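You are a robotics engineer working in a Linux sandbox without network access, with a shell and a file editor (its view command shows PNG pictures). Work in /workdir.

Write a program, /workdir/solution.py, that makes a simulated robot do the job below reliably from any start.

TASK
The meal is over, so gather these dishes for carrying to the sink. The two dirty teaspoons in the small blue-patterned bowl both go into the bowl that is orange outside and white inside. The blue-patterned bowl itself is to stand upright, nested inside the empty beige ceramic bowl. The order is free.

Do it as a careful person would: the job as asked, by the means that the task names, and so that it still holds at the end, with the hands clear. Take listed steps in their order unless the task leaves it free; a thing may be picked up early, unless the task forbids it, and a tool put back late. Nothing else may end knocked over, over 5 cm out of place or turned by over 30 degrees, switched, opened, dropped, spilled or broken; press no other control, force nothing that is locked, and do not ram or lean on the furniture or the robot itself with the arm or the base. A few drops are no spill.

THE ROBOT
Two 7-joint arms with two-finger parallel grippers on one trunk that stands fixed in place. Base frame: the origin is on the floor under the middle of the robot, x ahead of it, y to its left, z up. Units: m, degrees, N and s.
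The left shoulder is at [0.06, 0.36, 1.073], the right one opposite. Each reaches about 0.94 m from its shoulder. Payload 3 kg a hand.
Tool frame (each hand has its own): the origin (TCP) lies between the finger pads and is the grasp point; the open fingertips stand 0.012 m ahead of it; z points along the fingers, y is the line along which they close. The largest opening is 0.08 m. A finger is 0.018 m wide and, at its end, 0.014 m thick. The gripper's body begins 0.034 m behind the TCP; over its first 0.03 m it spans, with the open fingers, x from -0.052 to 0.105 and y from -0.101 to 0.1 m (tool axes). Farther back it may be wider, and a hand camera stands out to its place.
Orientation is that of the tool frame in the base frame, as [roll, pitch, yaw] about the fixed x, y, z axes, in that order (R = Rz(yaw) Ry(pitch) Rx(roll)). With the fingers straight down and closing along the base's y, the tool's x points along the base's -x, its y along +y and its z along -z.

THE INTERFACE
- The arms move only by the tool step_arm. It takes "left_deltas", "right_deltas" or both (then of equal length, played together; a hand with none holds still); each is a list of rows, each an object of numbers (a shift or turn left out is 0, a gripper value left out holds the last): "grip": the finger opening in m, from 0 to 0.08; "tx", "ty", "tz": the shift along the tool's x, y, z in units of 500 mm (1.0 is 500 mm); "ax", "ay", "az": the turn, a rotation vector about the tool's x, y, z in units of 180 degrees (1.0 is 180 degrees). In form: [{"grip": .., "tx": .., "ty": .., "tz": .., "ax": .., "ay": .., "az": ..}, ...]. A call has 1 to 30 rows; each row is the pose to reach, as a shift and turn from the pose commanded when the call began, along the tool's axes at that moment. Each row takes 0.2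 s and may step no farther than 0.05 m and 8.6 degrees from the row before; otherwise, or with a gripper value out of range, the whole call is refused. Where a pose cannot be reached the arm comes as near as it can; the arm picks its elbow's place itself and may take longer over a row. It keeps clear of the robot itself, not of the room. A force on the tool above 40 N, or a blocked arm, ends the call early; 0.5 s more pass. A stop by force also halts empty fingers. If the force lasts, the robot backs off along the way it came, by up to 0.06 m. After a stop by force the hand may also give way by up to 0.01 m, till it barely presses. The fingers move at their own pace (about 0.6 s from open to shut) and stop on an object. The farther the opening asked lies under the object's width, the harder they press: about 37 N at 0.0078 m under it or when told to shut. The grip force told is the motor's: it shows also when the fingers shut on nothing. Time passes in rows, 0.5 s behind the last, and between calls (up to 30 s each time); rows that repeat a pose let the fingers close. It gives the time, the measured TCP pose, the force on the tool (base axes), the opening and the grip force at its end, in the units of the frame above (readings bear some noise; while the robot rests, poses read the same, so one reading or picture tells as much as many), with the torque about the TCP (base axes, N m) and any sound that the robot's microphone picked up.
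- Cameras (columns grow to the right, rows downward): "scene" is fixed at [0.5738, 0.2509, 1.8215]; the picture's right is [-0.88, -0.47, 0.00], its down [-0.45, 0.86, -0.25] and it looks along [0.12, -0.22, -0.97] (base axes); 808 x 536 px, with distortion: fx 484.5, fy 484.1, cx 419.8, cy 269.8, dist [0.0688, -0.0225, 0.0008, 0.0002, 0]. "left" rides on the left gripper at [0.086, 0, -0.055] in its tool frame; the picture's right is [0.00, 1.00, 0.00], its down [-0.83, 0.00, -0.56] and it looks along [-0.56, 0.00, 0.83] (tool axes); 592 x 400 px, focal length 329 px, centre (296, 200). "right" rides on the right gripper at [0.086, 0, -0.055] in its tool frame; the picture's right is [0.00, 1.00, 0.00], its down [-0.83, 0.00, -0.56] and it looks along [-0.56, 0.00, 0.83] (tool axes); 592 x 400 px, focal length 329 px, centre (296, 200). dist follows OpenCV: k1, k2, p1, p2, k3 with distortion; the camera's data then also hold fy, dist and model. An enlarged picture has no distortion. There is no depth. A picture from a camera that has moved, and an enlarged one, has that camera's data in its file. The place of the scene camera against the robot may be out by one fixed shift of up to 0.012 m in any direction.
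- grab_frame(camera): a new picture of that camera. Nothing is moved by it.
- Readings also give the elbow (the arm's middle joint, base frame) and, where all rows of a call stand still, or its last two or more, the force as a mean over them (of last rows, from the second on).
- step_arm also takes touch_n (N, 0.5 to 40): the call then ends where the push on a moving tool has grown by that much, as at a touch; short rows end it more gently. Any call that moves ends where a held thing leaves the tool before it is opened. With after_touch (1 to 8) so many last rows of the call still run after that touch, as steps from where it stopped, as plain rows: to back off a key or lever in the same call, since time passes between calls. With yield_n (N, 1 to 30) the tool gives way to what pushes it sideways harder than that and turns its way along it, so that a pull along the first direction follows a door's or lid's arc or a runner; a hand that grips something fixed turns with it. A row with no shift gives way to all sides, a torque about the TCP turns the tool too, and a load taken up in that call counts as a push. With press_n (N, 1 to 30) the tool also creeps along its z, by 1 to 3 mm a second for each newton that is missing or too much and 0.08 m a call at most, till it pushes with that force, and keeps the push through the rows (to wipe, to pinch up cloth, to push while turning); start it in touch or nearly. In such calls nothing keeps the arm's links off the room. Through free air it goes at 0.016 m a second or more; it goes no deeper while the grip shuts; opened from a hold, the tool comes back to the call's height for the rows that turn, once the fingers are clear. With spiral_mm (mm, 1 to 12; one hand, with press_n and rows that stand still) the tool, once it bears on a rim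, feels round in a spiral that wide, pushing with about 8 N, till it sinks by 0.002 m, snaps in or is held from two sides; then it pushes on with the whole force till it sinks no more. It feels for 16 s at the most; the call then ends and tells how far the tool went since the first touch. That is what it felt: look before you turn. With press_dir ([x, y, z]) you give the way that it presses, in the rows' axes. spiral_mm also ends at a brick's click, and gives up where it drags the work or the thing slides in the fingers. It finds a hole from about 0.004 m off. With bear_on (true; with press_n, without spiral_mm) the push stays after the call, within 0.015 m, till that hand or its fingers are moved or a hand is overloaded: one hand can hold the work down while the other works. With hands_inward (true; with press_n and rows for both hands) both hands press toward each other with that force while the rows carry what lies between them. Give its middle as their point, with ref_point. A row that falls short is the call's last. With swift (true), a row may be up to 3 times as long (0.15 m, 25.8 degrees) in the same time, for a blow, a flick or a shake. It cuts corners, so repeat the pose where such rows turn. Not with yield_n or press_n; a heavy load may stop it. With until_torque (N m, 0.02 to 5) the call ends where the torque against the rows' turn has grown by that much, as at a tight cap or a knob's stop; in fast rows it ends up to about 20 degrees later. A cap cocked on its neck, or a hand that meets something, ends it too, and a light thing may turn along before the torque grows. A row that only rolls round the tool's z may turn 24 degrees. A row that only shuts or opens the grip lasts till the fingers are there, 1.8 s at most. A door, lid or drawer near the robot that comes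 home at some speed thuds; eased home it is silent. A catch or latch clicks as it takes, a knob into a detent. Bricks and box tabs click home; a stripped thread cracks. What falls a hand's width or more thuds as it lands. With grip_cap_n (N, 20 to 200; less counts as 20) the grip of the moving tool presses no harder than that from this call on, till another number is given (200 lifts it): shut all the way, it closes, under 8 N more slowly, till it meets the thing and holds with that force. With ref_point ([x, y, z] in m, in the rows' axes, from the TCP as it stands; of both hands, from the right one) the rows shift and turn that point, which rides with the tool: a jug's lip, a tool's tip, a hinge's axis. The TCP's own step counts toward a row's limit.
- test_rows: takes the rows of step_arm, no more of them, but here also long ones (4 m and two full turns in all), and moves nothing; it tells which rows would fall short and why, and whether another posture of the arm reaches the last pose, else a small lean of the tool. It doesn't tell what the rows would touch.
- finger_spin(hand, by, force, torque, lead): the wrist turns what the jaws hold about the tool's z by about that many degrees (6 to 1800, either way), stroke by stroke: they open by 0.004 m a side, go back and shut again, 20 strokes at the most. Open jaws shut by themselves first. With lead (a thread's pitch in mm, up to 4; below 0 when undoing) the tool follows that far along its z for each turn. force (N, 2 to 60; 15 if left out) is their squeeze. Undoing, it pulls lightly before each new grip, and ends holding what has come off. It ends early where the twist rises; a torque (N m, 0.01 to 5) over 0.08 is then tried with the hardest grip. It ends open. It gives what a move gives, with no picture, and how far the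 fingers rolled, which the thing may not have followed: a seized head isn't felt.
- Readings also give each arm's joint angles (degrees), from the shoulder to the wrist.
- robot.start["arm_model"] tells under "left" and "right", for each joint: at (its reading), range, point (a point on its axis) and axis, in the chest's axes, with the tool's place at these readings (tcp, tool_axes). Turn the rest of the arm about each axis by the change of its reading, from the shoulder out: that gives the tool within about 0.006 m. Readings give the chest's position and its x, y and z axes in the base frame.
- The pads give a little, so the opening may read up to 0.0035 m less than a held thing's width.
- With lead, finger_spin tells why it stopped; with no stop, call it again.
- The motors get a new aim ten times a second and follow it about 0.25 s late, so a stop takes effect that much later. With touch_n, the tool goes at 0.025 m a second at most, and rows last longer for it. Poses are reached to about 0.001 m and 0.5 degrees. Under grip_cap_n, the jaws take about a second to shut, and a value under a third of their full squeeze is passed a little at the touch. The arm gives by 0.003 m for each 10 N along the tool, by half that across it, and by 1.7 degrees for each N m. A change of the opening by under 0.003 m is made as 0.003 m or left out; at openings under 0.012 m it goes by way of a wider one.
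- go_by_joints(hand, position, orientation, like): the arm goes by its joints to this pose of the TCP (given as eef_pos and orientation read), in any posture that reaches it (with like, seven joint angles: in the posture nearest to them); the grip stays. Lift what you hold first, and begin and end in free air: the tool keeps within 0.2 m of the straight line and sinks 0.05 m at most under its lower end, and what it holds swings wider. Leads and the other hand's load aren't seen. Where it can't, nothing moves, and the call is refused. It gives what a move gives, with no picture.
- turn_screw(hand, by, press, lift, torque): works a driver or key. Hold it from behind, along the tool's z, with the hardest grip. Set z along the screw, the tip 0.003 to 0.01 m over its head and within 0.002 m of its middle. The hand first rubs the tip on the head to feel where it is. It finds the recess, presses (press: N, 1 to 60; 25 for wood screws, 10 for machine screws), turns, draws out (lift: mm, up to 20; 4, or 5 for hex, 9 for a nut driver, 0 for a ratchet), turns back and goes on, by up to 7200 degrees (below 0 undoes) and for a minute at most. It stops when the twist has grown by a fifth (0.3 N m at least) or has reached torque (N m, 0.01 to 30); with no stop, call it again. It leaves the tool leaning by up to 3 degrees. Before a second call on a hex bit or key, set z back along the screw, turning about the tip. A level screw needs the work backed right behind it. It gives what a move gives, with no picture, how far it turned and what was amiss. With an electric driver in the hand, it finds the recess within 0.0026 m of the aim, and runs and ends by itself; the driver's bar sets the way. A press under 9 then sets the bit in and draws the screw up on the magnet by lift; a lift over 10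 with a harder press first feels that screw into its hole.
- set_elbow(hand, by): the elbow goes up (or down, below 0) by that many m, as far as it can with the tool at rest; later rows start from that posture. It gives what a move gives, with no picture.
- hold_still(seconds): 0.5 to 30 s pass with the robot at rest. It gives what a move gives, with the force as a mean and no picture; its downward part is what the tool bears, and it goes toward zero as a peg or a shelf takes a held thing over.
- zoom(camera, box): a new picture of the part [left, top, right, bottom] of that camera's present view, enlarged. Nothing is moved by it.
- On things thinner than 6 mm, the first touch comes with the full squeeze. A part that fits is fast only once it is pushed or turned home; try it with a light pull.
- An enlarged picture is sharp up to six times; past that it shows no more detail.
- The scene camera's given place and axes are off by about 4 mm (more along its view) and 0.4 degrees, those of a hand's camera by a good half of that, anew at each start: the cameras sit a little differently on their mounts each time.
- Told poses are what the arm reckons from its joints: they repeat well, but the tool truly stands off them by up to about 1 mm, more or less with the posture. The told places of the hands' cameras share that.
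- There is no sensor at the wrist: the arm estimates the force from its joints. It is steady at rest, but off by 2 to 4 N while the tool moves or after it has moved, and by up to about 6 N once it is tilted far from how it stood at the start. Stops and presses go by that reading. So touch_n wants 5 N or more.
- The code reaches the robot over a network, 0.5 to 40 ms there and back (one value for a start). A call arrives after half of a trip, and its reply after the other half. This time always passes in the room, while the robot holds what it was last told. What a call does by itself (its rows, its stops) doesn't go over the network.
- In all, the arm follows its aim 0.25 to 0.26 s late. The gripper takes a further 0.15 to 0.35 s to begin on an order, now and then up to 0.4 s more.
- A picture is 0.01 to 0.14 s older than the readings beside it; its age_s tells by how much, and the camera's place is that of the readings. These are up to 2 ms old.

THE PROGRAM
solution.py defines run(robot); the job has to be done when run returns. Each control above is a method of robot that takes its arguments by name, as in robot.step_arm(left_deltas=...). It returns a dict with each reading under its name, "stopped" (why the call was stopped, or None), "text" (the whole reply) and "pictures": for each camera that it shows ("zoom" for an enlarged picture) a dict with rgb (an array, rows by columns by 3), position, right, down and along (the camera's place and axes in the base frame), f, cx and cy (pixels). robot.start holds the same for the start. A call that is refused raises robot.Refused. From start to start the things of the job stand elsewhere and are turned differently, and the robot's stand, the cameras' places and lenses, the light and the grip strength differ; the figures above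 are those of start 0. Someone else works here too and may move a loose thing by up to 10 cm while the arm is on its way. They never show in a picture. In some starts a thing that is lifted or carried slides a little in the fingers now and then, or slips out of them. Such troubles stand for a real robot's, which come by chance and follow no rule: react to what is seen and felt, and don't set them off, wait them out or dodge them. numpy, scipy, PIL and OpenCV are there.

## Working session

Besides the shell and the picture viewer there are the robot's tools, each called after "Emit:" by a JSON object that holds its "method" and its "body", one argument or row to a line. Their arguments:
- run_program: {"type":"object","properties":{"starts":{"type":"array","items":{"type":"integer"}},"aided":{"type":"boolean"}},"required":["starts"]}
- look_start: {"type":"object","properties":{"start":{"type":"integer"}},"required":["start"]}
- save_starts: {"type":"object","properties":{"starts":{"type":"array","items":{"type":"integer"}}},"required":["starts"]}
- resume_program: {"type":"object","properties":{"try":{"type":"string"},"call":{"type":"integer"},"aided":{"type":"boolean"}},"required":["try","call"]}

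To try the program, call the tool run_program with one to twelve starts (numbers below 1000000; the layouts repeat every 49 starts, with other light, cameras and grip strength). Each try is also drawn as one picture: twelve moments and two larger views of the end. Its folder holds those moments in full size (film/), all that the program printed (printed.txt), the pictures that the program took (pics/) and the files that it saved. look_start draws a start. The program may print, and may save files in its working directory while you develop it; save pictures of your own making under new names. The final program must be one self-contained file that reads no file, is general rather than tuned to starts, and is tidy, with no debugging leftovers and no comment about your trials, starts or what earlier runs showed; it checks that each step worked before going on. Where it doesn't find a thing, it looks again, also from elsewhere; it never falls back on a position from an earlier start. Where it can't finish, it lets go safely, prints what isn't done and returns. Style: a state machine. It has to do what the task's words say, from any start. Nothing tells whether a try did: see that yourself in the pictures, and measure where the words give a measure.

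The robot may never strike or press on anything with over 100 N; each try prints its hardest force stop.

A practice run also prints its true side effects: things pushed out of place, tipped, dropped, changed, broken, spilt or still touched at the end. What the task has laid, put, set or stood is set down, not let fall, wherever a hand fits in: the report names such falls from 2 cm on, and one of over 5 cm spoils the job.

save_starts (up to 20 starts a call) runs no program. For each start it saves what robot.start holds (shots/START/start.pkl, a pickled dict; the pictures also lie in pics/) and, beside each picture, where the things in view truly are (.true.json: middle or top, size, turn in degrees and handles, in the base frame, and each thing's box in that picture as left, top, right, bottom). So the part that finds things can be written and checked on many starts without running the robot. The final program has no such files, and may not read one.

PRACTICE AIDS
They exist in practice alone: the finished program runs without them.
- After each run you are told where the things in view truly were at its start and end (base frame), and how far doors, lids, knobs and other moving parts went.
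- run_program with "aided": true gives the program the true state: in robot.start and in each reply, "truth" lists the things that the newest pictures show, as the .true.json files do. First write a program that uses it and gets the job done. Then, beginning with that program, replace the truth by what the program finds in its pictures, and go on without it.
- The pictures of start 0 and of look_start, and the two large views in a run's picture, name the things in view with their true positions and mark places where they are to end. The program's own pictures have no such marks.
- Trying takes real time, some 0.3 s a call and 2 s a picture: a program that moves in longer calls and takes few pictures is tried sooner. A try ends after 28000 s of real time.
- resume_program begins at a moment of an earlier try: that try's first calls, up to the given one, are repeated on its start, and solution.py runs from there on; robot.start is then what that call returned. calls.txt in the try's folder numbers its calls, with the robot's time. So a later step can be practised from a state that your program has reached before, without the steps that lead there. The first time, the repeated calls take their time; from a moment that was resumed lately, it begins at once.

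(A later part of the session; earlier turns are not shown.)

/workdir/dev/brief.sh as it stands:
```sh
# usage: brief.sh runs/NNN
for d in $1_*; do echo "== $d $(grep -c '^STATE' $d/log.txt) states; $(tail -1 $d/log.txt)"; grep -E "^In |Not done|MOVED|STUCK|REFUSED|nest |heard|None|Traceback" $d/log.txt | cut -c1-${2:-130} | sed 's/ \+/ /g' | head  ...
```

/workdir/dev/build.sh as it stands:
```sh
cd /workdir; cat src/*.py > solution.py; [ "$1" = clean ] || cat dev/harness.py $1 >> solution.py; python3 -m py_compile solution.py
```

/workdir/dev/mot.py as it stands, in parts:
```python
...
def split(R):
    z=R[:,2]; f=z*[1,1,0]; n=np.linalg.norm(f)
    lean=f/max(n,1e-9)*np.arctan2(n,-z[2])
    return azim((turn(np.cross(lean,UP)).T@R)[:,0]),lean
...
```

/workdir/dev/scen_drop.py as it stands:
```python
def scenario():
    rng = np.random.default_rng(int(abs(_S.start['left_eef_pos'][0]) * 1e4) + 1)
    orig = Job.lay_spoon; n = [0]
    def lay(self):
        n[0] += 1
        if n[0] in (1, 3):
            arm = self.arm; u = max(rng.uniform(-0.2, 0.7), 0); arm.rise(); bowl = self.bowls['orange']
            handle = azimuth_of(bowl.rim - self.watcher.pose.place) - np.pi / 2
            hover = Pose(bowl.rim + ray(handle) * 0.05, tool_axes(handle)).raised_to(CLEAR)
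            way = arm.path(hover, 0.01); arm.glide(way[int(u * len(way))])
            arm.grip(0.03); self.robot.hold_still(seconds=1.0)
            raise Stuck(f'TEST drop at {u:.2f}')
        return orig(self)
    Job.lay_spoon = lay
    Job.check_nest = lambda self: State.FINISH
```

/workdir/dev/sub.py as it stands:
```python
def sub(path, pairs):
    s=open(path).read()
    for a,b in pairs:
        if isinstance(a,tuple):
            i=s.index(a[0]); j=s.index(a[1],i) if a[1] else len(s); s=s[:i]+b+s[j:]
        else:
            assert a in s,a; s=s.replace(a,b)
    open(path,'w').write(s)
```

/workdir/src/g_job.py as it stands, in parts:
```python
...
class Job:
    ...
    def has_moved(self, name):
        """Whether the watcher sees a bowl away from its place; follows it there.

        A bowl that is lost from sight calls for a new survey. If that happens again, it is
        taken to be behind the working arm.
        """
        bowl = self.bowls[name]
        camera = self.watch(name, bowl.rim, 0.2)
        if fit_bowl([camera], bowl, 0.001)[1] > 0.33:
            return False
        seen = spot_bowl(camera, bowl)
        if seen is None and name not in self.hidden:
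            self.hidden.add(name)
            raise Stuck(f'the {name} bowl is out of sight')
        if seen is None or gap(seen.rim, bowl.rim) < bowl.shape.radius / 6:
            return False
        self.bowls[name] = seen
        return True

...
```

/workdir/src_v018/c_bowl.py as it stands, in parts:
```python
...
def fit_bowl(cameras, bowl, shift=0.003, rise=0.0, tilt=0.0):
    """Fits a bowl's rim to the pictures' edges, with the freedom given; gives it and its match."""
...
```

Emit:
{"method": "run_program", "body": {
  "starts": [99,102,75,69,71,72,63,65],
  "aided": true
}}

```text
start 99: the program ran to its end; ended at 5 s after 5 calls; force stops 0; side effects: none; picture: runs/019_start99/film.png
truly, at the start (base frame, m): dirty teaspoon middle [0.816, -0.092, 0.79], turned -64.0 degrees; orange bowl middle [0.746, -0.27, 0.788], turned -174.0 degrees; dirty teaspoon middle [0.785, -0.091, 0.79], turned -104.0 degrees; blue pattern bowl middle [0.8, -0.06, 0.776], turned -90.0 degrees; cream bowl middle [0.633, 0.215, 0.776], turned 9.0 degrees
truly, at the end (base frame, m): dirty teaspoon middle [0.816, -0.092, 0.79], turned -64.0 degrees; orange bowl middle [0.746, -0.27, 0.788], turned -174.0 degrees; dirty teaspoon middle [0.785, -0.091, 0.79], turned -104.0 degrees; blue pattern bowl middle [0.8, -0.06, 0.776], turned -90.0 degrees; cream bowl middle [0.633, 0.215, 0.776], turned 9.0 degrees
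scene {'blue': 6, 'cream': 9, 'orange': 6}
left {'blue': 4, 'orange': 3}
right {'blue': 3, 'cream': 4, 'orange': 0}
real 8 robot 4.2 pics 3

start 102: the program ran to its end; ended at 5 s after 5 calls; force stops 0; side effects: none; picture: runs/019_start102/film.png
truly, at the start (base frame, m): dirty teaspoon middle [0.766, -0.142, 0.79], turned -64.0 degrees; orange bowl middle [0.615, -0.374, 0.788], turned 99.0 degrees; dirty teaspoon middle [0.735, -0.141, 0.79], turned -104.0 degrees; blue pattern bowl middle [0.75, -0.11, 0.776], turned -90.0 degrees; cream bowl middle [0.652, 0.202, 0.776], turned -52.0 degrees; dish rag middle [0.919, 0.214, 0.753], its own corners [[0.82, 0.32, 0.754], [0.902, 0.072, 0.754], [1.012, 0.109, 0.755], [0.934, 0.354, 0.753]], 99% lying open
truly, at the end (base frame, m): dirty teaspoon middle [0.766, -0.142, 0.79], turned -64.0 degrees; orange bowl middle [0.615, -0.374, 0.788], turned 99.0 degrees; dirty teaspoon middle [0.735, -0.141, 0.79], turned -104.0 degrees; blue pattern bowl middle [0.75, -0.11, 0.776], turned -90.0 degrees; cream bowl middle [0.652, 0.202, 0.776], turned -52.0 degrees
scene {'blue': 4, 'cream': 2, 'orange': 6}
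left {'blue': 8, 'cream': 4, 'orange': 7}
right {'blue': 3, 'cream': 4}
real 7 robot 4.2 pics 3

start 75: the program ran to its end; ended at 5 s after 5 calls; force stops 0; side effects: none; picture: runs/019_start75/film.png
truly, at the start (base frame, m): dirty teaspoon middle [0.766, -0.142, 0.79], turned -64.0 degrees; orange bowl middle [0.628, -0.436, 0.788], turned -120.0 degrees; dirty teaspoon middle [0.735, -0.141, 0.79], turned -104.0 degrees; blue pattern bowl middle [0.75, -0.11, 0.776], turned -90.0 degrees; cream bowl middle [0.634, 0.139, 0.776], turned -14.0 degrees
truly, at the end (base frame, m): dirty teaspoon middle [0.766, -0.142, 0.79], turned -64.0 degrees; orange bowl middle [0.628, -0.436, 0.788], turned -120.0 degrees; dirty teaspoon middle [0.735, -0.141, 0.79], turned -104.0 degrees; blue pattern bowl middle [0.75, -0.11, 0.776], turned -90.0 degrees; cream bowl middle [0.634, 0.139, 0.776], turned -14.0 degrees
scene {'blue': 13, 'cream': 14, 'orange': 10}
left {'blue': 11, 'cream': 4, 'orange': 13}
right {'blue': 3, 'cream': 4}
real 8 robot 4.3 pics 3

start 69: the program ran to its end; ended at 5 s after 5 calls; force stops 0; side effects: none; picture: runs/019_start69/film.png
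truly, at the start (base frame, m): dirty teaspoon middle [0.866, -0.142, 0.79], turned -64.0 degrees; orange bowl middle [0.785, -0.43, 0.788], turned -102.0 degrees; dirty teaspoon middle [0.835, -0.141, 0.79], turned -104.0 degrees; blue pattern bowl middle [0.85, -0.11, 0.776], turned -90.0 degrees; cream bowl middle [0.7, 0.224, 0.776], turned 151.0 degrees
truly, at the end (base frame, m): dirty teaspoon middle [0.866, -0.142, 0.79], turned -64.0 degrees; orange bowl middle [0.785, -0.43, 0.788], turned -102.0 degrees; dirty teaspoon middle [0.835, -0.141, 0.79], turned -104.0 degrees; blue pattern bowl middle [0.85, -0.11, 0.776], turned -90.0 degrees; cream bowl middle [0.7, 0.224, 0.776], turned 151.0 degrees
scene {'blue': 4, 'cream': 4, 'orange': 4}
left {'blue': 6, 'cream': 4, 'orange': 6}
right {'blue': 3, 'cream': 4}
real 8 robot 4.1 pics 3

start 71: the program ran to its end; ended at 4 s after 5 calls; force stops 0; side effects: none; picture: runs/019_start71/film.png
truly, at the start (base frame, m): dirty teaspoon middle [0.766, -0.092, 0.79], turned -64.0 degrees; orange bowl middle [0.594, -0.451, 0.788], turned -99.0 degrees; dirty teaspoon middle [0.735, -0.091, 0.79], turned -104.0 degrees; blue pattern bowl middle [0.75, -0.06, 0.776], turned -90.0 degrees; cream bowl middle [0.621, 0.302, 0.776], turned 75.0 degrees
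truly, at the end (base frame, m): dirty teaspoon middle [0.766, -0.092, 0.79], turned -64.0 degrees; orange bowl middle [0.594, -0.451, 0.788], turned -99.0 degrees; dirty teaspoon middle [0.735, -0.091, 0.79], turned -104.0 degrees; blue pattern bowl middle [0.75, -0.06, 0.776], turned -90.0 degrees; cream bowl middle [0.621, 0.302, 0.776], turned 75.0 degrees
scene {'blue': 6, 'cream': 6, 'orange': 7}
left {'blue': 6, 'orange': 4}
right {'blue': 6, 'cream': 5}
real 7 robot 3.8 pics 3

start 72: the program ran to its end; ended at 5 s after 5 calls; force stops 0; side effects: none; picture: runs/019_start72/film.png
truly, at the start (base frame, m): dirty teaspoon middle [0.866, -0.042, 0.79], turned -64.0 degrees; orange bowl middle [0.686, -0.187, 0.788], turned -93.0 degrees; dirty teaspoon middle [0.835, -0.041, 0.79], turned -104.0 degrees; blue pattern bowl middle [0.85, -0.01, 0.776], turned -90.0 degrees; cream bowl middle [0.716, 0.193, 0.776], turned 1.0 degrees; rice crumb middle [0.9, -0.198, 0.753], turned 50.0 degrees; rice crumb middle [0.912, -0.176, 0.753], turned -90.0 degrees; rice crumb middle [0.907, -0.132, 0.753], turned 120.0 degrees; rice crumb middle [0.94, -0.152, 0.753], turned -20.0 degrees; rice crumb middle [0.972, -0.164, 0.753], turned -170.0 degrees
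truly, at the end (base frame, m): dirty teaspoon middle [0.866, -0.042, 0.79], turned -64.0 degrees; orange bowl middle [0.686, -0.187, 0.788], turned -93.0 degrees; dirty teaspoon middle [0.835, -0.041, 0.79], turned -104.0 degrees; blue pattern bowl middle [0.85, -0.01, 0.776], turned -90.0 degrees; cream bowl middle [0.716, 0.193, 0.776], turned 1.0 degrees
scene {'blue': 8, 'cream': 10, 'orange': 6}
left {'blue': 0, 'cream': 2, 'orange': 1}
right {'blue': 3, 'cream': 4, 'orange': 1}
real 8 robot 4.2 pics 3

start 63: the program ran to its end; ended at 4 s after 5 calls; force stops 0; side effects: none; picture: runs/019_start63/film.png
truly, at the start (base frame, m): dirty teaspoon middle [0.816, -0.042, 0.79], turned -64.0 degrees; orange bowl middle [0.617, -0.152, 0.788], turned 178.0 degrees; dirty teaspoon middle [0.785, -0.041, 0.79], turned -104.0 degrees; blue pattern bowl middle [0.8, -0.01, 0.776], turned -90.0 degrees; cream bowl middle [0.729, 0.248, 0.776], turned 39.0 degrees
truly, at the end (base frame, m): dirty teaspoon middle [0.816, -0.042, 0.79], turned -64.0 degrees; orange bowl middle [0.617, -0.152, 0.788], turned 178.0 degrees; dirty teaspoon middle [0.785, -0.041, 0.79], turned -104.0 degrees; blue pattern bowl middle [0.8, -0.01, 0.776], turned -90.0 degrees; cream bowl middle [0.729, 0.248, 0.776], turned 39.0 degrees
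scene {'blue': 12, 'cream': 16, 'orange': 12}
left {'blue': 4, 'cream': 1, 'orange': 1}
right {'blue': 4, 'cream': 1, 'orange': 4}
real 7 robot 4.0 pics 3

start 65: the program ran to its end; ended at 5 s after 5 calls; force stops 0; side effects: none; picture: runs/019_start65/film.png
truly, at the start (base frame, m): dirty teaspoon middle [0.766, -0.142, 0.79], turned -64.0 degrees; orange bowl middle [0.59, -0.302, 0.788], turned -85.0 degrees; dirty teaspoon middle [0.735, -0.141, 0.79], turned -104.0 degrees; blue pattern bowl middle [0.75, -0.11, 0.776], turned -90.0 degrees; cream bowl middle [0.713, 0.318, 0.776], turned 77.0 degrees; rice crumb middle [0.8, -0.298, 0.753], turned 50.0 degrees; rice crumb middle [0.812, -0.276, 0.753], turned -90.0 degrees; rice crumb middle [0.807, -0.232, 0.753], turned 120.0 degrees
truly, at the end (base frame, m): dirty teaspoon middle [0.766, -0.142, 0.79], turned -64.0 degrees; orange bowl middle [0.59, -0.302, 0.788], turned -85.0 degrees; dirty teaspoon middle [0.735, -0.141, 0.79], turned -104.0 degrees; blue pattern bowl middle [0.75, -0.11, 0.776], turned -90.0 degrees; cream bowl middle [0.713, 0.318, 0.776], turned 77.0 degrees
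scene {'blue': 8, 'cream': 7, 'orange': 10}
left {'blue': 6, 'orange': 3}
right {'blue': 4, 'cream': 10}
real 7 robot 4.1 pics 3
```

```bash
cd /workdir && sh dev/build.sh
```

```text
(no output)
```

Emit:
{"method": "run_program", "body": {
  "starts": [102,104,105,106,107,108,109,110,111,112,113,114],
  "aided": true
}}

```text
start 102: the program ran to its end; ended at 166 s after 132 calls; force stops 0; side effects: none; picture: runs/020_start102/film.png
truly, at the start (base frame, m): dirty teaspoon middle [0.766, -0.142, 0.79], turned -64.0 degrees; orange bowl middle [0.615, -0.374, 0.788], turned 99.0 degrees; dirty teaspoon middle [0.735, -0.141, 0.79], turned -104.0 degrees; blue pattern bowl middle [0.75, -0.11, 0.776], turned -90.0 degrees; cream bowl middle [0.652, 0.202, 0.776], turned -52.0 degrees; dish rag middle [0.919, 0.214, 0.753], its own corners [[0.82, 0.32, 0.754], [0.902, 0.072, 0.754], [1.012, 0.109, 0.755], [0.934, 0.354, 0.753]], 99% lying open
truly, at the end (base frame, m): dirty teaspoon middle [0.597, -0.363, 0.792], turned -165.0 degrees; orange bowl middle [0.616, -0.374, 0.788], turned 99.0 degrees; dirty teaspoon middle [0.606, -0.393, 0.791], turned -165.0 degrees; blue pattern bowl middle [0.65, 0.203, 0.783], turned -129.0 degrees; cream bowl middle [0.649, 0.208, 0.776], turned -52.0 degrees
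Done: both teaspoons are in the orange bowl and the blue bowl is nested.
real 282 robot 165.5 pics 60

start 104: the program ran to its end; ended at 173 s after 133 calls; force stops 0; side effects: none; picture: runs/020_start104/film.png
truly, at the start (base frame, m): dirty teaspoon middle [0.766, -0.092, 0.79], turned -64.0 degrees; orange bowl middle [0.712, -0.392, 0.788], turned -105.0 degrees; dirty teaspoon middle [0.735, -0.091, 0.79], turned -104.0 degrees; blue pattern bowl middle [0.75, -0.06, 0.776], turned -90.0 degrees; cream bowl middle [0.59, 0.326, 0.776], turned -23.0 degrees; rice crumb middle [0.812, -0.226, 0.753], turned -90.0 degrees; dish rag middle [0.919, 0.264, 0.753], its own corners [[0.82, 0.37, 0.754], [0.902, 0.122, 0.754], [1.012, 0.159, 0.755], [0.934, 0.404, 0.753]], 99% lying open; dirty spoon middle [0.98, -0.311, 0.766], turned 1.0 degrees; swirl plate middle [0.96, -0.342, 0.761], turned -90.0 degrees
truly, at the end (base frame, m): dirty teaspoon middle [0.691, -0.385, 0.792], turned -153.0 degrees; orange bowl middle [0.712, -0.392, 0.788], turned -105.0 degrees; dirty teaspoon middle [0.706, -0.415, 0.792], turned -158.0 degrees; blue pattern bowl middle [0.586, 0.327, 0.783], turned -130.0 degrees; cream bowl middle [0.587, 0.332, 0.776], turned -23.0 degrees
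Done: both teaspoons are in the orange bowl and the blue bowl is nested.
real 287 robot 172.5 pics 60

start 105: the program ran to its end; ended at 168 s after 132 calls; force stops 0; side effects: none; picture: runs/020_start105/film.png
truly, at the start (base frame, m): dirty teaspoon middle [0.816, -0.142, 0.79], turned -64.0 degrees; orange bowl middle [0.696, -0.429, 0.788], turned -161.0 degrees; dirty teaspoon middle [0.785, -0.141, 0.79], turned -104.0 degrees; blue pattern bowl middle [0.8, -0.11, 0.776], turned -90.0 degrees; cream bowl middle [0.629, 0.124, 0.776], turned -150.0 degrees
truly, at the end (base frame, m): dirty teaspoon middle [0.681, -0.424, 0.786], turned -150.0 degrees; orange bowl middle [0.696, -0.429, 0.788], turned -161.0 degrees; dirty teaspoon middle [0.689, -0.448, 0.791], turned -161.0 degrees; blue pattern bowl middle [0.629, 0.121, 0.783], turned -146.0 degrees; cream bowl middle [0.629, 0.127, 0.776], turned -149.0 degrees
Done: both teaspoons are in the orange bowl and the blue bowl is nested.
real 306 robot 167.8 pics 60

start 106: the program ran to its end; ended at 179 s after 133 calls; force stops 0; side effects: none; picture: runs/020_start106/film.png
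truly, at the start (base frame, m): dirty teaspoon middle [0.866, -0.092, 0.79], turned -64.0 degrees; orange bowl middle [0.768, -0.358, 0.788], turned -40.0 degrees; dirty teaspoon middle [0.835, -0.091, 0.79], turned -104.0 degrees; blue pattern bowl middle [0.85, -0.06, 0.776], turned -90.0 degrees; cream bowl middle [0.799, 0.326, 0.776], turned 59.0 degrees
truly, at the end (base frame, m): dirty teaspoon middle [0.753, -0.359, 0.786], turned -133.0 degrees; orange bowl middle [0.768, -0.358, 0.788], turned -40.0 degrees; dirty teaspoon middle [0.763, -0.381, 0.792], turned -153.0 degrees; blue pattern bowl middle [0.803, 0.328, 0.783], turned -102.0 degrees; cream bowl middle [0.797, 0.328, 0.776], turned 60.0 degrees
Done: both teaspoons are in the orange bowl and the blue bowl is nested.
real 316 robot 178.6 pics 60

start 107: the program ran to its end; ended at 171 s after 132 calls; force stops 0; side effects: none; picture: runs/020_start107/film.png
truly, at the start (base frame, m): dirty teaspoon middle [0.766, -0.092, 0.79], turned -64.0 degrees; orange bowl middle [0.637, -0.419, 0.788], turned -9.0 degrees; dirty teaspoon middle [0.735, -0.091, 0.79], turned -104.0 degrees; blue pattern bowl middle [0.75, -0.06, 0.776], turned -90.0 degrees; cream bowl middle [0.695, 0.295, 0.776], turned 26.0 degrees; rice crumb middle [0.8, -0.248, 0.753], turned 50.0 degrees; rice crumb middle [0.812, -0.226, 0.753], turned -90.0 degrees; rice crumb middle [0.807, -0.182, 0.753], turned 120.0 degrees; dish rag middle [0.919, 0.264, 0.753], its own corners [[0.82, 0.37, 0.754], [0.902, 0.122, 0.754], [1.012, 0.159, 0.755], [0.934, 0.404, 0.753]], 99% lying open; rice crumb middle [0.84, -0.202, 0.753], turned -20.0 degrees; rice crumb middle [0.872, -0.214, 0.753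], turned -170.0 degrees; flower mug middle [1.034, 0.114, 0.798], turned 73.0 degrees
truly, at the end (base frame, m): dirty teaspoon middle [0.616, -0.412, 0.792], turned -147.0 degrees; orange bowl middle [0.638, -0.419, 0.788], turned -9.0 degrees; dirty teaspoon middle [0.626, -0.437, 0.792], turned -163.0 degrees; blue pattern bowl middle [0.693, 0.297, 0.783], turned -122.0 degrees; cream bowl middle [0.693, 0.301, 0.776], turned 28.0 degrees
Done: both teaspoons are in the orange bowl and the blue bowl is nested.
real 289 robot 171.2 pics 60

start 108: the program ran to its end; ended at 167 s after 132 calls; force stops 0; side effects: none; picture: runs/020_start108/film.png
truly, at the start (base frame, m): dirty teaspoon middle [0.766, -0.092, 0.79], turned -64.0 degrees; orange bowl middle [0.667, -0.303, 0.788], turned -37.0 degrees; dirty teaspoon middle [0.735, -0.091, 0.79], turned -104.0 degrees; blue pattern bowl middle [0.75, -0.06, 0.776], turned -90.0 degrees; cream bowl middle [0.584, 0.227, 0.776], turned 165.0 degrees
truly, at the end (base frame, m): dirty teaspoon middle [0.645, -0.294, 0.792], turned -156.0 degrees; orange bowl middle [0.667, -0.303, 0.788], turned -37.0 degrees; dirty teaspoon middle [0.659, -0.324, 0.792], turned -159.0 degrees; blue pattern bowl middle [0.579, 0.225, 0.783], turned -142.0 degrees; cream bowl middle [0.583, 0.23, 0.776], turned 165.0 degrees
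Done: both teaspoons are in the orange bowl and the blue bowl is nested.
real 268 robot 166.9 pics 60

start 109: the program ran to its end; ended at 173 s after 132 calls; force stops 0; side effects: none; picture: runs/020_start109/film.png
truly, at the start (base frame, m): dirty teaspoon middle [0.866, -0.142, 0.79], turned -64.0 degrees; orange bowl middle [0.711, -0.415, 0.788], turned 84.0 degrees; dirty teaspoon middle [0.835, -0.141, 0.79], turned -104.0 degrees; blue pattern bowl middle [0.85, -0.11, 0.776], turned -90.0 degrees; cream bowl middle [0.718, 0.06, 0.776], turned 87.0 degrees
truly, at the end (base frame, m): dirty teaspoon middle [0.693, -0.41, 0.789], turned -145.0 degrees; orange bowl middle [0.711, -0.415, 0.788], turned 84.0 degrees; dirty teaspoon middle [0.706, -0.433, 0.787], turned -160.0 degrees; blue pattern bowl middle [0.721, 0.063, 0.783], turned -58.0 degrees; cream bowl middle [0.715, 0.06, 0.776], turned 87.0 degrees
Done: both teaspoons are in the orange bowl and the blue bowl is nested.
real 266 robot 172.4 pics 60

start 110: the program ran to its end; ended at 167 s after 132 calls; force stops 0; side effects: none; picture: runs/020_start110/film.png
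truly, at the start (base frame, m): dirty teaspoon middle [0.816, -0.092, 0.79], turned -64.0 degrees; orange bowl middle [0.751, -0.386, 0.788], turned 71.0 degrees; dirty teaspoon middle [0.785, -0.091, 0.79], turned -104.0 degrees; blue pattern bowl middle [0.8, -0.06, 0.776], turned -90.0 degrees; cream bowl middle [0.672, 0.134, 0.776], turned 98.0 degrees; rice crumb middle [0.85, -0.248, 0.753], turned 50.0 degrees
truly, at the end (base frame, m): dirty teaspoon middle [0.727, -0.383, 0.792], turned -132.0 degrees; orange bowl middle [0.751, -0.386, 0.788], turned 71.0 degrees; dirty teaspoon middle [0.747, -0.401, 0.788], turned -156.0 degrees; blue pattern bowl middle [0.67, 0.136, 0.783], turned -37.0 degrees; cream bowl middle [0.668, 0.131, 0.776], turned 98.0 degrees
Done: both teaspoons are in the orange bowl and the blue bowl is nested.
real 292 robot 166.6 pics 60

start 111: the program ran to its end; ended at 193 s after 151 calls; force stops 0; side effects: none; picture: runs/020_start111/film.png
truly, at the start (base frame, m): dirty teaspoon middle [0.816, -0.142, 0.79], turned -64.0 degrees; orange bowl middle [0.642, -0.446, 0.788], turned 169.0 degrees; dirty teaspoon middle [0.785, -0.141, 0.79], turned -104.0 degrees; blue pattern bowl middle [0.8, -0.11, 0.776], turned -90.0 degrees; cream bowl middle [0.695, 0.192, 0.776], turned 136.0 degrees
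truly, at the end (base frame, m): dirty teaspoon middle [0.624, -0.437, 0.791], turned -161.0 degrees; orange bowl middle [0.642, -0.446, 0.788], turned 169.0 degrees; dirty teaspoon middle [0.632, -0.468, 0.792], turned -164.0 degrees; blue pattern bowl middle [0.695, 0.186, 0.783], turned -121.0 degrees; cream bowl middle [0.694, 0.192, 0.776], turned 136.0 degrees
Done: both teaspoons are in the orange bowl and the blue bowl is nested.
real 342 robot 192.9 pics 68

start 112: the program ran to its end; ended at 174 s after 132 calls; force stops 0; side effects: none; picture: runs/020_start112/film.png
truly, at the start (base frame, m): dirty teaspoon middle [0.816, -0.042, 0.79], turned -64.0 degrees; orange bowl middle [0.617, -0.152, 0.788], turned 178.0 degrees; dirty teaspoon middle [0.785, -0.041, 0.79], turned -104.0 degrees; blue pattern bowl middle [0.8, -0.01, 0.776], turned -90.0 degrees; cream bowl middle [0.729, 0.248, 0.776], turned 38.0 degrees
truly, at the end (base frame, m): dirty teaspoon middle [0.604, -0.174, 0.792], turned -177.0 degrees; orange bowl middle [0.616, -0.152, 0.788], turned 177.0 degrees; dirty teaspoon middle [0.596, -0.143, 0.792], turned -156.0 degrees; blue pattern bowl middle [0.729, 0.25, 0.783], turned -121.0 degrees; cream bowl middle [0.726, 0.252, 0.776], turned 39.0 degrees
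Done: both teaspoons are in the orange bowl and the blue bowl is nested.
real 286 robot 173.7 pics 60

start 113: the program ran to its end; ended at 169 s after 132 calls; force stops 0; side effects: none; picture: runs/020_start113/film.png
truly, at the start (base frame, m): dirty teaspoon middle [0.766, -0.092, 0.79], turned -64.0 degrees; orange bowl middle [0.592, -0.3, 0.788], turned 77.0 degrees; dirty teaspoon middle [0.735, -0.091, 0.79], turned -104.0 degrees; blue pattern bowl middle [0.75, -0.06, 0.776], turned -90.0 degrees; cream bowl middle [0.571, 0.253, 0.776], turned -86.0 degrees
truly, at the end (base frame, m): dirty teaspoon middle [0.57, -0.295, 0.792], turned -145.0 degrees; orange bowl middle [0.592, -0.3, 0.788], turned 77.0 degrees; dirty teaspoon middle [0.585, -0.317, 0.787], turned -167.0 degrees; blue pattern bowl middle [0.57, 0.253, 0.783], turned -129.0 degrees; cream bowl middle [0.571, 0.257, 0.776], turned -85.0 degrees
Done: both teaspoons are in the orange bowl and the blue bowl is nested.
real 309 robot 169.2 pics 60

start 114: the program ran to its end; ended at 166 s after 133 calls; force stops 0; side effects: none; picture: runs/020_start114/film.png
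truly, at the start (base frame, m): dirty teaspoon middle [0.766, -0.142, 0.79], turned -64.0 degrees; orange bowl middle [0.59, -0.302, 0.788], turned -85.0 degrees; dirty teaspoon middle [0.735, -0.141, 0.79], turned -104.0 degrees; blue pattern bowl middle [0.75, -0.11, 0.776], turned -90.0 degrees; cream bowl middle [0.713, 0.318, 0.776], turned 77.0 degrees
truly, at the end (base frame, m): dirty teaspoon middle [0.567, -0.3, 0.792], turned -144.0 degrees; orange bowl middle [0.59, -0.302, 0.788], turned -85.0 degrees; dirty teaspoon middle [0.581, -0.313, 0.786], turned -170.0 degrees; blue pattern bowl middle [0.711, 0.316, 0.783], turned -111.0 degrees; cream bowl middle [0.71, 0.322, 0.776], turned 77.0 degrees
Done: both teaspoons are in the orange bowl and the blue bowl is nested.
real 284 robot 165.4 pics 60
```

```bash
cd /workdir && sh dev/brief.sh runs/020 | grep -v "nest 0.[2-4]" | paste - - | cut -c1-150; grep -n "GRIP_BOWL" -A10 runs/020_start102/log.txt | grep step | tail -3 | sed 's/ \+/ /g' | cut -c1-150
```

```text
== runs/020_start102 17 states; real 282 robot 165.5 pics 60	 nest 0.79 [ 1. -5. 10.] 0
== runs/020_start104 17 states; real 287 robot 172.5 pics 60	 nest 0.88 [-1. -5. 9.] 0
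== runs/020_start105 17 states; real 306 robot 167.8 pics 60	 nest 0.87 [ 0. -5. 9.] 0
== runs/020_start106 17 states; real 316 robot 178.6 pics 60	 nest 0.90 [ 6. -0. 9.] 1
== runs/020_start107 17 states; real 289 robot 171.2 pics 60	 nest 0.84 [-1. -4. 9.] 0
== runs/020_start108 17 states; real 268 robot 166.9 pics 60	 nest 0.90 [-4. -5. 9.] 1
== runs/020_start109 17 states; real 266 robot 172.4 pics 60	 nest 0.91 [6. 3. 9.] 1
== runs/020_start110 17 states; real 292 robot 166.6 pics 60	 nest 0.92 [2. 4. 9.] 0
== runs/020_start111 19 states; real 342 robot 192.9 pics 68	 [47] has_moved blue MOVED [ 0.8 -0.1767 0.803 ] err 1 m 0.07 0.77 0.31 0.18
 nest 0.86 [ 0. -6. 10.] 1	== runs/020_start112 17 states; real 286 robot 173.7 pics 60
 nest 0.87 [ 3. -3. 9.] 0	== runs/020_start113 17 states; real 309 robot 169.2 pics 60
 nest 0.86 [-1. -5. 9.] 1	== runs/020_start114 17 states; real 284 robot 165.4 pics 60
 nest 0.89 [ 1. -6. 9.] 1	
107- c106 step left t137.2 [0.706, -0.0776, 0.7918] [33, 56, 2, 79, -3, 29, -88] F [-1.3, -0.1, -1.4] w 0.0352 
109- c108 step left t138.6 [0.706, -0.0776, 0.792] [33, 56, 2, 79, -3, 28, -88] F [-1.7, -0.1, -1.1] w 0.0048 
110- c109 step left t140.3 [0.7064, -0.0775, 0.8617] [32, 49, 2, 82, -3, 34, -88] F [-0.7, 1.7, -4.1] w 0.0048 
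```

Emit:
{"method": "run_program", "body": {
  "starts": [115,116,117,118,119,120,121,122,123,124,125,126],
  "aided": true
}}

```text
start 115: the program ran to its end; ended at 173 s after 132 calls; force stops 0; side effects: none; picture: runs/021_start115/film.png
truly, at the start (base frame, m): dirty teaspoon middle [0.866, -0.092, 0.79], turned -64.0 degrees; orange bowl middle [0.688, -0.207, 0.788], turned -97.0 degrees; dirty teaspoon middle [0.835, -0.091, 0.79], turned -104.0 degrees; blue pattern bowl middle [0.85, -0.06, 0.776], turned -90.0 degrees; cream bowl middle [0.74, 0.277, 0.776], turned -137.0 degrees
truly, at the end (base frame, m): dirty teaspoon middle [0.663, -0.202, 0.792], turned -131.0 degrees; orange bowl middle [0.688, -0.207, 0.788], turned -97.0 degrees; dirty teaspoon middle [0.682, -0.226, 0.791], turned -153.0 degrees; blue pattern bowl middle [0.736, 0.275, 0.783], turned -113.0 degrees; cream bowl middle [0.737, 0.28, 0.776], turned -137.0 degrees
Done: both teaspoons are in the orange bowl and the blue bowl is nested.
real 345 robot 172.6 pics 60

start 116: the program ran to its end; ended at 202 s after 156 calls; force stops 0; side effects: none; picture: runs/021_start116/film.png
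truly, at the start (base frame, m): dirty teaspoon middle [0.816, -0.092, 0.79], turned -64.0 degrees; orange bowl middle [0.658, -0.286, 0.788], turned 126.0 degrees; dirty teaspoon middle [0.785, -0.091, 0.79], turned -104.0 degrees; blue pattern bowl middle [0.8, -0.06, 0.776], turned -90.0 degrees; cream bowl middle [0.63, 0.078, 0.776], turned -75.0 degrees
truly, at the end (base frame, m): dirty teaspoon middle [0.634, -0.285, 0.793], turned -137.0 degrees; orange bowl middle [0.658, -0.286, 0.788], turned 126.0 degrees; dirty teaspoon middle [0.649, -0.307, 0.792], turned -157.0 degrees; blue pattern bowl middle [0.633, 0.079, 0.783], turned -97.0 degrees; cream bowl middle [0.63, 0.082, 0.776], turned -74.0 degrees
In GRIP_BOWL, the blue bowl is out of sight.
Done: both teaspoons are in the orange bowl and the blue bowl is nested.
real 398 robot 201.3 pics 72

start 117: the program ran to its end; ended at 173 s after 132 calls; force stops 0; side effects: none; picture: runs/021_start117/film.png
truly, at the start (base frame, m): dirty teaspoon middle [0.766, -0.042, 0.79], turned -64.0 degrees; orange bowl middle [0.585, -0.403, 0.788], turned 53.0 degrees; dirty teaspoon middle [0.735, -0.041, 0.79], turned -104.0 degrees; blue pattern bowl middle [0.75, -0.01, 0.776], turned -90.0 degrees; cream bowl middle [0.612, 0.237, 0.776], turned 87.0 degrees; rice crumb middle [0.8, -0.198, 0.753], turned 50.0 degrees
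truly, at the end (base frame, m): dirty teaspoon middle [0.566, -0.391, 0.792], turned -166.0 degrees; orange bowl middle [0.585, -0.403, 0.788], turned 53.0 degrees; dirty teaspoon middle [0.578, -0.422, 0.788], turned -167.0 degrees; blue pattern bowl middle [0.612, 0.236, 0.783], turned -127.0 degrees; cream bowl middle [0.611, 0.24, 0.776], turned 87.0 degrees
Done: both teaspoons are in the orange bowl and the blue bowl is nested.
real 308 robot 172.7 pics 60

start 118: the program ran to its end; ended at 175 s after 132 calls; force stops 0; side effects: none; picture: runs/021_start118/film.png
truly, at the start (base frame, m): dirty teaspoon middle [0.866, -0.142, 0.79], turned -64.0 degrees; orange bowl middle [0.785, -0.43, 0.788], turned -102.0 degrees; dirty teaspoon middle [0.835, -0.141, 0.79], turned -104.0 degrees; blue pattern bowl middle [0.85, -0.11, 0.776], turned -90.0 degrees; cream bowl middle [0.7, 0.224, 0.776], turned 151.0 degrees
truly, at the end (base frame, m): dirty teaspoon middle [0.761, -0.431, 0.793], turned -131.0 degrees; orange bowl middle [0.785, -0.43, 0.788], turned -102.0 degrees; dirty teaspoon middle [0.777, -0.449, 0.792], turned -152.0 degrees; blue pattern bowl middle [0.698, 0.216, 0.783], turned -121.0 degrees; cream bowl middle [0.7, 0.224, 0.776], turned 152.0 degrees
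Done: both teaspoons are in the orange bowl and the blue bowl is nested.
real 354 robot 175.1 pics 60

start 119: the program ran to its end; ended at 179 s after 132 calls; force stops 0; side effects: none; picture: runs/021_start119/film.png
truly, at the start (base frame, m): dirty teaspoon middle [0.766, -0.092, 0.79], turned -64.0 degrees; orange bowl middle [0.579, -0.396, 0.788], turned 87.0 degrees; dirty teaspoon middle [0.735, -0.091, 0.79], turned -104.0 degrees; blue pattern bowl middle [0.75, -0.06, 0.776], turned -90.0 degrees; cream bowl middle [0.605, 0.238, 0.776], turned -155.0 degrees
truly, at the end (base frame, m): dirty teaspoon middle [0.555, -0.4, 0.794], turned -127.0 degrees; orange bowl middle [0.579, -0.396, 0.788], turned 87.0 degrees; dirty teaspoon middle [0.567, -0.418, 0.792], turned -169.0 degrees; blue pattern bowl middle [0.602, 0.238, 0.783], turned -145.0 degrees; cream bowl middle [0.605, 0.242, 0.776], turned -155.0 degrees
Done: both teaspoons are in the orange bowl and the blue bowl is nested.
real 366 robot 179.1 pics 60

start 120: the program ran to its end; ended at 171 s after 132 calls; force stops 0; side effects: none; picture: runs/021_start120/film.png
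truly, at the start (base frame, m): dirty teaspoon middle [0.766, -0.092, 0.79], turned -64.0 degrees; orange bowl middle [0.594, -0.451, 0.788], turned -99.0 degrees; dirty teaspoon middle [0.735, -0.091, 0.79], turned -104.0 degrees; blue pattern bowl middle [0.75, -0.06, 0.776], turned -90.0 degrees; cream bowl middle [0.621, 0.302, 0.776], turned 75.0 degrees
truly, at the end (base frame, m): dirty teaspoon middle [0.572, -0.441, 0.792], turned -169.0 degrees; orange bowl middle [0.594, -0.451, 0.788], turned -99.0 degrees; dirty teaspoon middle [0.584, -0.472, 0.791], turned -170.0 degrees; blue pattern bowl middle [0.62, 0.298, 0.783], turned -130.0 degrees; cream bowl middle [0.62, 0.304, 0.776], turned 75.0 degrees
Done: both teaspoons are in the orange bowl and the blue bowl is nested.
real 284 robot 170.3 pics 60

start 121: the program ran to its end; ended at 173 s after 132 calls; force stops 0; side effects: none; picture: runs/021_start121/film.png
truly, at the start (base frame, m): dirty teaspoon middle [0.866, -0.042, 0.79], turned -64.0 degrees; orange bowl middle [0.686, -0.187, 0.788], turned -93.0 degrees; dirty teaspoon middle [0.835, -0.041, 0.79], turned -104.0 degrees; blue pattern bowl middle [0.85, -0.01, 0.776], turned -90.0 degrees; cream bowl middle [0.716, 0.193, 0.776], turned 1.0 degrees
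truly, at the end (base frame, m): dirty teaspoon middle [0.668, -0.182, 0.789], turned -140.0 degrees; orange bowl middle [0.686, -0.187, 0.788], turned -93.0 degrees; dirty teaspoon middle [0.682, -0.204, 0.786], turned -155.0 degrees; blue pattern bowl middle [0.715, 0.195, 0.783], turned -129.0 degrees; cream bowl middle [0.714, 0.197, 0.776], turned 1.0 degrees
Done: both teaspoons are in the orange bowl and the blue bowl is nested.
real 318 robot 172.7 pics 60

start 122: the program ran to its end; ended at 174 s after 133 calls; force stops 0; side effects: none; picture: runs/021_start122/film.png
truly, at the start (base frame, m): dirty teaspoon middle [0.816, -0.142, 0.79], turned -64.0 degrees; orange bowl middle [0.654, -0.46, 0.788], turned 73.0 degrees; dirty teaspoon middle [0.785, -0.141, 0.79], turned -104.0 degrees; blue pattern bowl middle [0.8, -0.11, 0.776], turned -90.0 degrees; cream bowl middle [0.699, 0.306, 0.776], turned 65.0 degrees
truly, at the end (base frame, m): dirty teaspoon middle [0.646, -0.473, 0.786], turned -169.0 degrees; orange bowl middle [0.654, -0.46, 0.788], turned 73.0 degrees; dirty teaspoon middle [0.637, -0.449, 0.791], turned -163.0 degrees; blue pattern bowl middle [0.698, 0.305, 0.783], turned -115.0 degrees; cream bowl middle [0.696, 0.31, 0.776], turned 66.0 degrees
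Done: both teaspoons are in the orange bowl and the blue bowl is nested.
real 314 robot 173.8 pics 60

start 123: the program ran to its end; ended at 170 s after 132 calls; force stops 0; side effects: none; picture: runs/021_start123/film.png
truly, at the start (base frame, m): dirty teaspoon middle [0.816, -0.042, 0.79], turned -64.0 degrees; orange bowl middle [0.646, -0.198, 0.788], turned 91.0 degrees; dirty teaspoon middle [0.785, -0.041, 0.79], turned -104.0 degrees; blue pattern bowl middle [0.8, -0.01, 0.776], turned -90.0 degrees; cream bowl middle [0.661, 0.193, 0.776], turned 46.0 degrees
truly, at the end (base frame, m): dirty teaspoon middle [0.622, -0.198, 0.793], turned -135.0 degrees; orange bowl middle [0.646, -0.198, 0.788], turned 91.0 degrees; dirty teaspoon middle [0.638, -0.219, 0.792], turned -154.0 degrees; blue pattern bowl middle [0.657, 0.194, 0.783], turned -140.0 degrees; cream bowl middle [0.66, 0.198, 0.776], turned 46.0 degrees
Done: both teaspoons are in the orange bowl and the blue bowl is nested.
real 283 robot 170.0 pics 60

start 124: the program ran to its end; ended at 168 s after 132 calls; force stops 0; side effects: none; picture: runs/021_start124/film.png
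truly, at the start (base frame, m): dirty teaspoon middle [0.766, -0.142, 0.79], turned -64.0 degrees; orange bowl middle [0.628, -0.436, 0.788], turned -120.0 degrees; dirty teaspoon middle [0.735, -0.141, 0.79], turned -104.0 degrees; blue pattern bowl middle [0.75, -0.11, 0.776], turned -90.0 degrees; cream bowl middle [0.634, 0.139, 0.776], turned -14.0 degrees
truly, at the end (base frame, m): dirty teaspoon middle [0.616, -0.444, 0.793], turned 154.0 degrees; orange bowl middle [0.628, -0.436, 0.788], turned -120.0 degrees; dirty teaspoon middle [0.614, -0.442, 0.791], turned -156.0 degrees; blue pattern bowl middle [0.628, 0.136, 0.783], turned -140.0 degrees; cream bowl middle [0.632, 0.142, 0.776], turned -16.0 degrees
Done: both teaspoons are in the orange bowl and the blue bowl is nested.
real 308 robot 168.0 pics 60

start 125: the program ran to its end; ended at 216 s after 156 calls; force stops 0; side effects: none; picture: runs/021_start125/film.png
truly, at the start (base frame, m): dirty teaspoon middle [0.816, -0.142, 0.79], turned -64.0 degrees; orange bowl middle [0.652, -0.332, 0.788], turned -101.0 degrees; dirty teaspoon middle [0.785, -0.141, 0.79], turned -104.0 degrees; blue pattern bowl middle [0.8, -0.11, 0.776], turned -90.0 degrees; cream bowl middle [0.657, 0.251, 0.776], turned 45.0 degrees
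truly, at the end (base frame, m): dirty teaspoon middle [0.629, -0.323, 0.792], turned -161.0 degrees; orange bowl middle [0.652, -0.332, 0.788], turned -101.0 degrees; dirty teaspoon middle [0.646, -0.347, 0.787], turned -163.0 degrees; blue pattern bowl middle [0.654, 0.25, 0.783], turned -130.0 degrees; cream bowl middle [0.655, 0.255, 0.776], turned 44.0 degrees
In GRIP_SPOON, the blue bowl is out of sight.
Done: both teaspoons are in the orange bowl and the blue bowl is nested.
real 312 robot 215.4 pics 72

start 126: the program ran to its end; ended at 197 s after 150 calls; force stops 0; side effects: none; picture: runs/021_start126/film.png
truly, at the start (base frame, m): dirty teaspoon middle [0.766, -0.092, 0.79], turned -64.0 degrees; orange bowl middle [0.63, -0.384, 0.788], turned -3.0 degrees; dirty teaspoon middle [0.735, -0.091, 0.79], turned -104.0 degrees; blue pattern bowl middle [0.75, -0.06, 0.776], turned -90.0 degrees; cream bowl middle [0.668, 0.237, 0.776], turned 125.0 degrees; rice crumb middle [0.812, -0.226, 0.753], turned -90.0 degrees
truly, at the end (base frame, m): dirty teaspoon middle [0.611, -0.374, 0.792], turned -163.0 degrees; orange bowl middle [0.63, -0.384, 0.788], turned -3.0 degrees; dirty teaspoon middle [0.622, -0.398, 0.786], turned -170.0 degrees; blue pattern bowl middle [0.669, 0.238, 0.783], turned -122.0 degrees; cream bowl middle [0.666, 0.241, 0.776], turned 125.0 degrees
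Done: both teaspoons are in the orange bowl and the blue bowl is nested.
real 321 robot 196.7 pics 68
```

```bash
cd /workdir && for s in 116 125; do grep -B9 "out of sight" runs/021_start$s/log.txt | grep -v "  c[0-9]"| sed 's/ \+/ /g' | cut -c1-200; echo; done; grep -E "MOVED|TRUE-MOVE" runs/021_start126/log.txt | head -4; python3 - <<'E'
import glob,re
import numpy as np
A=[];B=[]
for d in sorted(glob.glob('runs/01[6-8]*/log.txt')+glob.glob('runs/02*/log.txt')):
    base={}; moved=False
    for l in open(d):
        m=re.search(r'inspect (\w+) .* ([\d.]+)$',l.strip())
        if m: base[m.group(1)]=float(m.group(2))
        m=re.search(r'has_moved (\w+) (no|MOVED)?.*?m? ((?:[\d.]{4} ?)+)$',l.strip())
        if m:
            v=[float(x) for x in m.group(3).split()]
            n=m.group(1); b=base.get(n,base.get('blue'))
            if m.group(2)=='MOVED': B.append((v[0],b,d[5:-8],v[1:]))
            elif v[0]<=0.33: A.append((v[0],b,d[5:-8],n,v[1:]))
print('moved',sorted(B)); print('low',len(A))
for a in sorted(A)[:24]: print(a)
E
```

```text
STATE GRIP_BOWL
 [46] plan_bowl_grasp 0.2s [ 0.7436 -0.062 0.792 ] hd 90 lean [16. 0. -0.] open 0.035
 [47] has_moved blue no m 0.45
 [48] has_moved blue no m 0.42
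 [49] has_moved STUCK 0.31 0.32 0.25 0.10
In GRIP_BOWL, the blue bowl is out of sight.

STATE GRIP_SPOON
 [10] plan_spoon_grasp 0.9s [ 0.7723 -0.1805 0.8085] hd -105 lean [ 0. 0. -0.] open 0.036
 [11] has_moved blue no m 0.43
 [12] has_moved blue no m 0.37
 [13] has_moved STUCK 0.33 0.33 0.20 0.19
In GRIP_SPOON, the blue bowl is out of sight.

   TRUE-MOVE blue [0.787, -0.074, 0.776] 0
    [47] has_moved blue MOVED [ 0.7728 -0.0676  0.803 ] err 16 m 0.16 0.71 0.17 0.14
   TRUE-MOVE blue [0.823, -0.088, 0.776] 0
   TRUE-MOVE blue [0.824, -0.088, 0.845] 1
moved [(0.07, 0.65, '020_start111', [0.77, 0.31, 0.18]), (0.07, 0.68, '016_start59', [0.36, 0.28, 0.12]), (0.12, 0.62, '017_start67', [0.53, 0.21, 0.27]), (0.16, 0.64, '021_start126', [0.71, 0.17, 0.14])]
low 14
(0.19, 0.47, '018_start102', 'STUCK', [0.19, 0.2])
(0.29, 0.42, '020_start104', 'blue', [0.31, 0.21, 0.17])
(0.3, 0.54, '021_start125', 'blue', [0.32, 0.24, 0.18])
(0.31, 0.41, '018_start99', 'STUCK', [0.21, 0.16])
(0.31, 0.41, '018_start99', 'blue', [0.34, 0.12, 0.08])
(0.32, 0.39, '018_start75', 'blue', [0.32, 0.15, 0.21])
(0.32, 0.41, '018_start99', 'blue', [0.35, 0.11, 0.11])
(0.32, 0.55, '017_start63', 'orange', [0.53, 0.18, 0.13])
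(0.32, 0.64, '021_start116', 'STUCK', [0.25, 0.1])
(0.33, 0.41, '018_start99', 'blue', [])
(0.33, 0.41, '018_start99', 'blue', [0.32, 0.13, 0.11])
(0.33, 0.42, '018_start99', 'blue', [])
(0.33, 0.51, '021_start122', 'blue', [])
(0.33, 0.51, '021_start125', 'STUCK', [0.2, 0.19])
```

```bash
cd /workdir && grep -h "has_moved.*MOVED" runs/0*/log.txt | sed 's/.*has_moved//; s/\[.*\]//' | sort -k6 | tr '\n' ';'; echo; grep -h "has_moved STUCK" runs/0*/log.txt | sed 's/.*STUCK//' | sort | tr '\n' ';'
```

```text
 cream MOVED  err 1 m 0.02 0.63 0.26 0.21; orange MOVED  err 2 m 0.04 0.62 0.15 0.10; blue MOVED  err 203 m 0.06 0.43 0.27 0.12; orange MOVED  err 1 m 0.06 0.52 0.16 0.14; blue MOVED  err 2 m 0.07 0.36 0.28 0.12; orange MOVED  err 1 m 0.07 0.52 0.10 0.09; orange MOVED  err 11 m 0.07 0.55 0.12 0.12; cream MOVED  err 1 m 0.07 0.64 0.19 0.13; blue MOVED  err 1 m 0.07 0.77 0.31 0.18; cream MOVED  err 2 m 0.08 0.62 0.30 0.11; orange MOVED  err 3 m 0.10 0.47 0.13 0.04; orange MOVED  err 7 m 0.10 0.55 0.16 0.13; cream MOVED  err 5 m 0.11 0.44 0.59 0.10; orange MOVED  err 3 m 0.11 0.55 0.12 0.12; cream MOVED  err 4 m 0.12 0.53 0.21 0.27; blue MOVED  err 1 m 0.12 0.56 0.22 0.20; blue MOVED  err 16 m 0.16 0.71 0.17 0.14;
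 0.11 0.16 0.21 0.23; 0.19 0.19 0.19 0.20; 0.23 0.26 0.11 0.13; 0.26 0.31 0.26 0.11; 0.28 0.27 0.28 0.21; 0.29 0.27 0.29 0.20; 0.30 0.31 0.21 0.16; 0.31 0.31 0.24 0.13; 0.31 0.32 0.25 0.10; 0.32 0.31 0.19 0.14; 0.33 0.33 0.20 0.10; 0.33 0.33 0.20 0.19;
```

```bash
cd /workdir && grep -l "MOVED.*err 203" runs/0*/log.txt; grep -B8 -A8 "MOVED.*err 203" runs/0*/log.txt -h | sed 's/ \+/ /g' | cut -c1-170; python3 - <<'E'
exec(open('dev/sub.py').read())
sub('src/g_job.py',[("if fit_bowl([camera], bowl, 0.001)[1] > 0.33:","if fit_bowl([camera], bowl, 0.001)[1] > 0.25:")])
E
```

```text
runs/010_start20/log.txt
STATE GRIP_BOWL
 [57] plan_bowl_grasp 0.1s [ 0.7999 -0.0801 0.792 ] hd 59 lean [ 21. -12. -0.] open 0.035
 c127 go_b left t177.7 [0.7828, -0.0701, 0.9601] [30, 50, 1, 66, 0, 40, -90] F [1.6, -2.4, -0.5] w 0.0802 
 c128 step left t179.2 [0.7775, -0.0658, 0.8517] [30, 58, 1, 68, -2, 29, -89] F [0.1, -1.3, 2.0] w 0.035 
 TRUE-MOVE blue [0.851, -0.106, 0.776] 0
 [58] has_moved blue no m 0.74
 c130 step left t181.5 [0.7891, -0.0736, 0.8194] [30, 66, 1, 58, -2, 32, -89] F [-0.8, -0.9, 3.6] w 0.035 
 TRUE-MOVE blue [0.877, -0.046, 0.776] 0
 [59] has_moved blue MOVED [0.6993 0.0518 0.803 ] err 203 m 0.06 0.43 0.27 0.12
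 c132 step left t182.9 [0.777, -0.0661, 0.8509] [30, 58, 1, 68, -2, 29, -89] F [1.6, -1.0, 1.6] w 0.035 
STATE FIND_BOWL
 c133 step left t184.5 [0.76, -0.0563, 0.9592] [29, 44, 2, 77, -3, 34, -88] F [2.2, -0.6, 1.2] w 0.035 
 c134 go_b left t186.0 [0.6695, 0.073, 0.978] [31, 29, 1, 93, -29, 64, -70] F [0.8, -1.6, 0.2] w 0.035 
 c136 go_b left t187.7 [0.717, -0.0126, 0.9749] [36, 49, 1, 60, -29, 78, -72] F [-1.5, -0.1, -0.3] w 0.035 
 c138 go_b left t189.1 [0.6238, -0.0211, 0.9706] [42, 35, 0, 84, -35, 75, -60] F [1.3, -1.5, -0.7] w 0.035 
 c141 go_b left t194.0 [0.8018, 0.0526, 0.9692] [20, 39, 4, 92, 5, 13, -190] F [-0.8, -0.8, -1.0] w 0.035 
 c143 go_b left t195.7 [0.8317, -0.0303, 0.9761] [27, 54, 0, 58, 0, 40, -180] F [0.0, 0.0, 2.3] w 0.035 
```

```bash
cd /workdir && sh dev/build.sh dev/scen_drop.py
```

```text
(no output)
```

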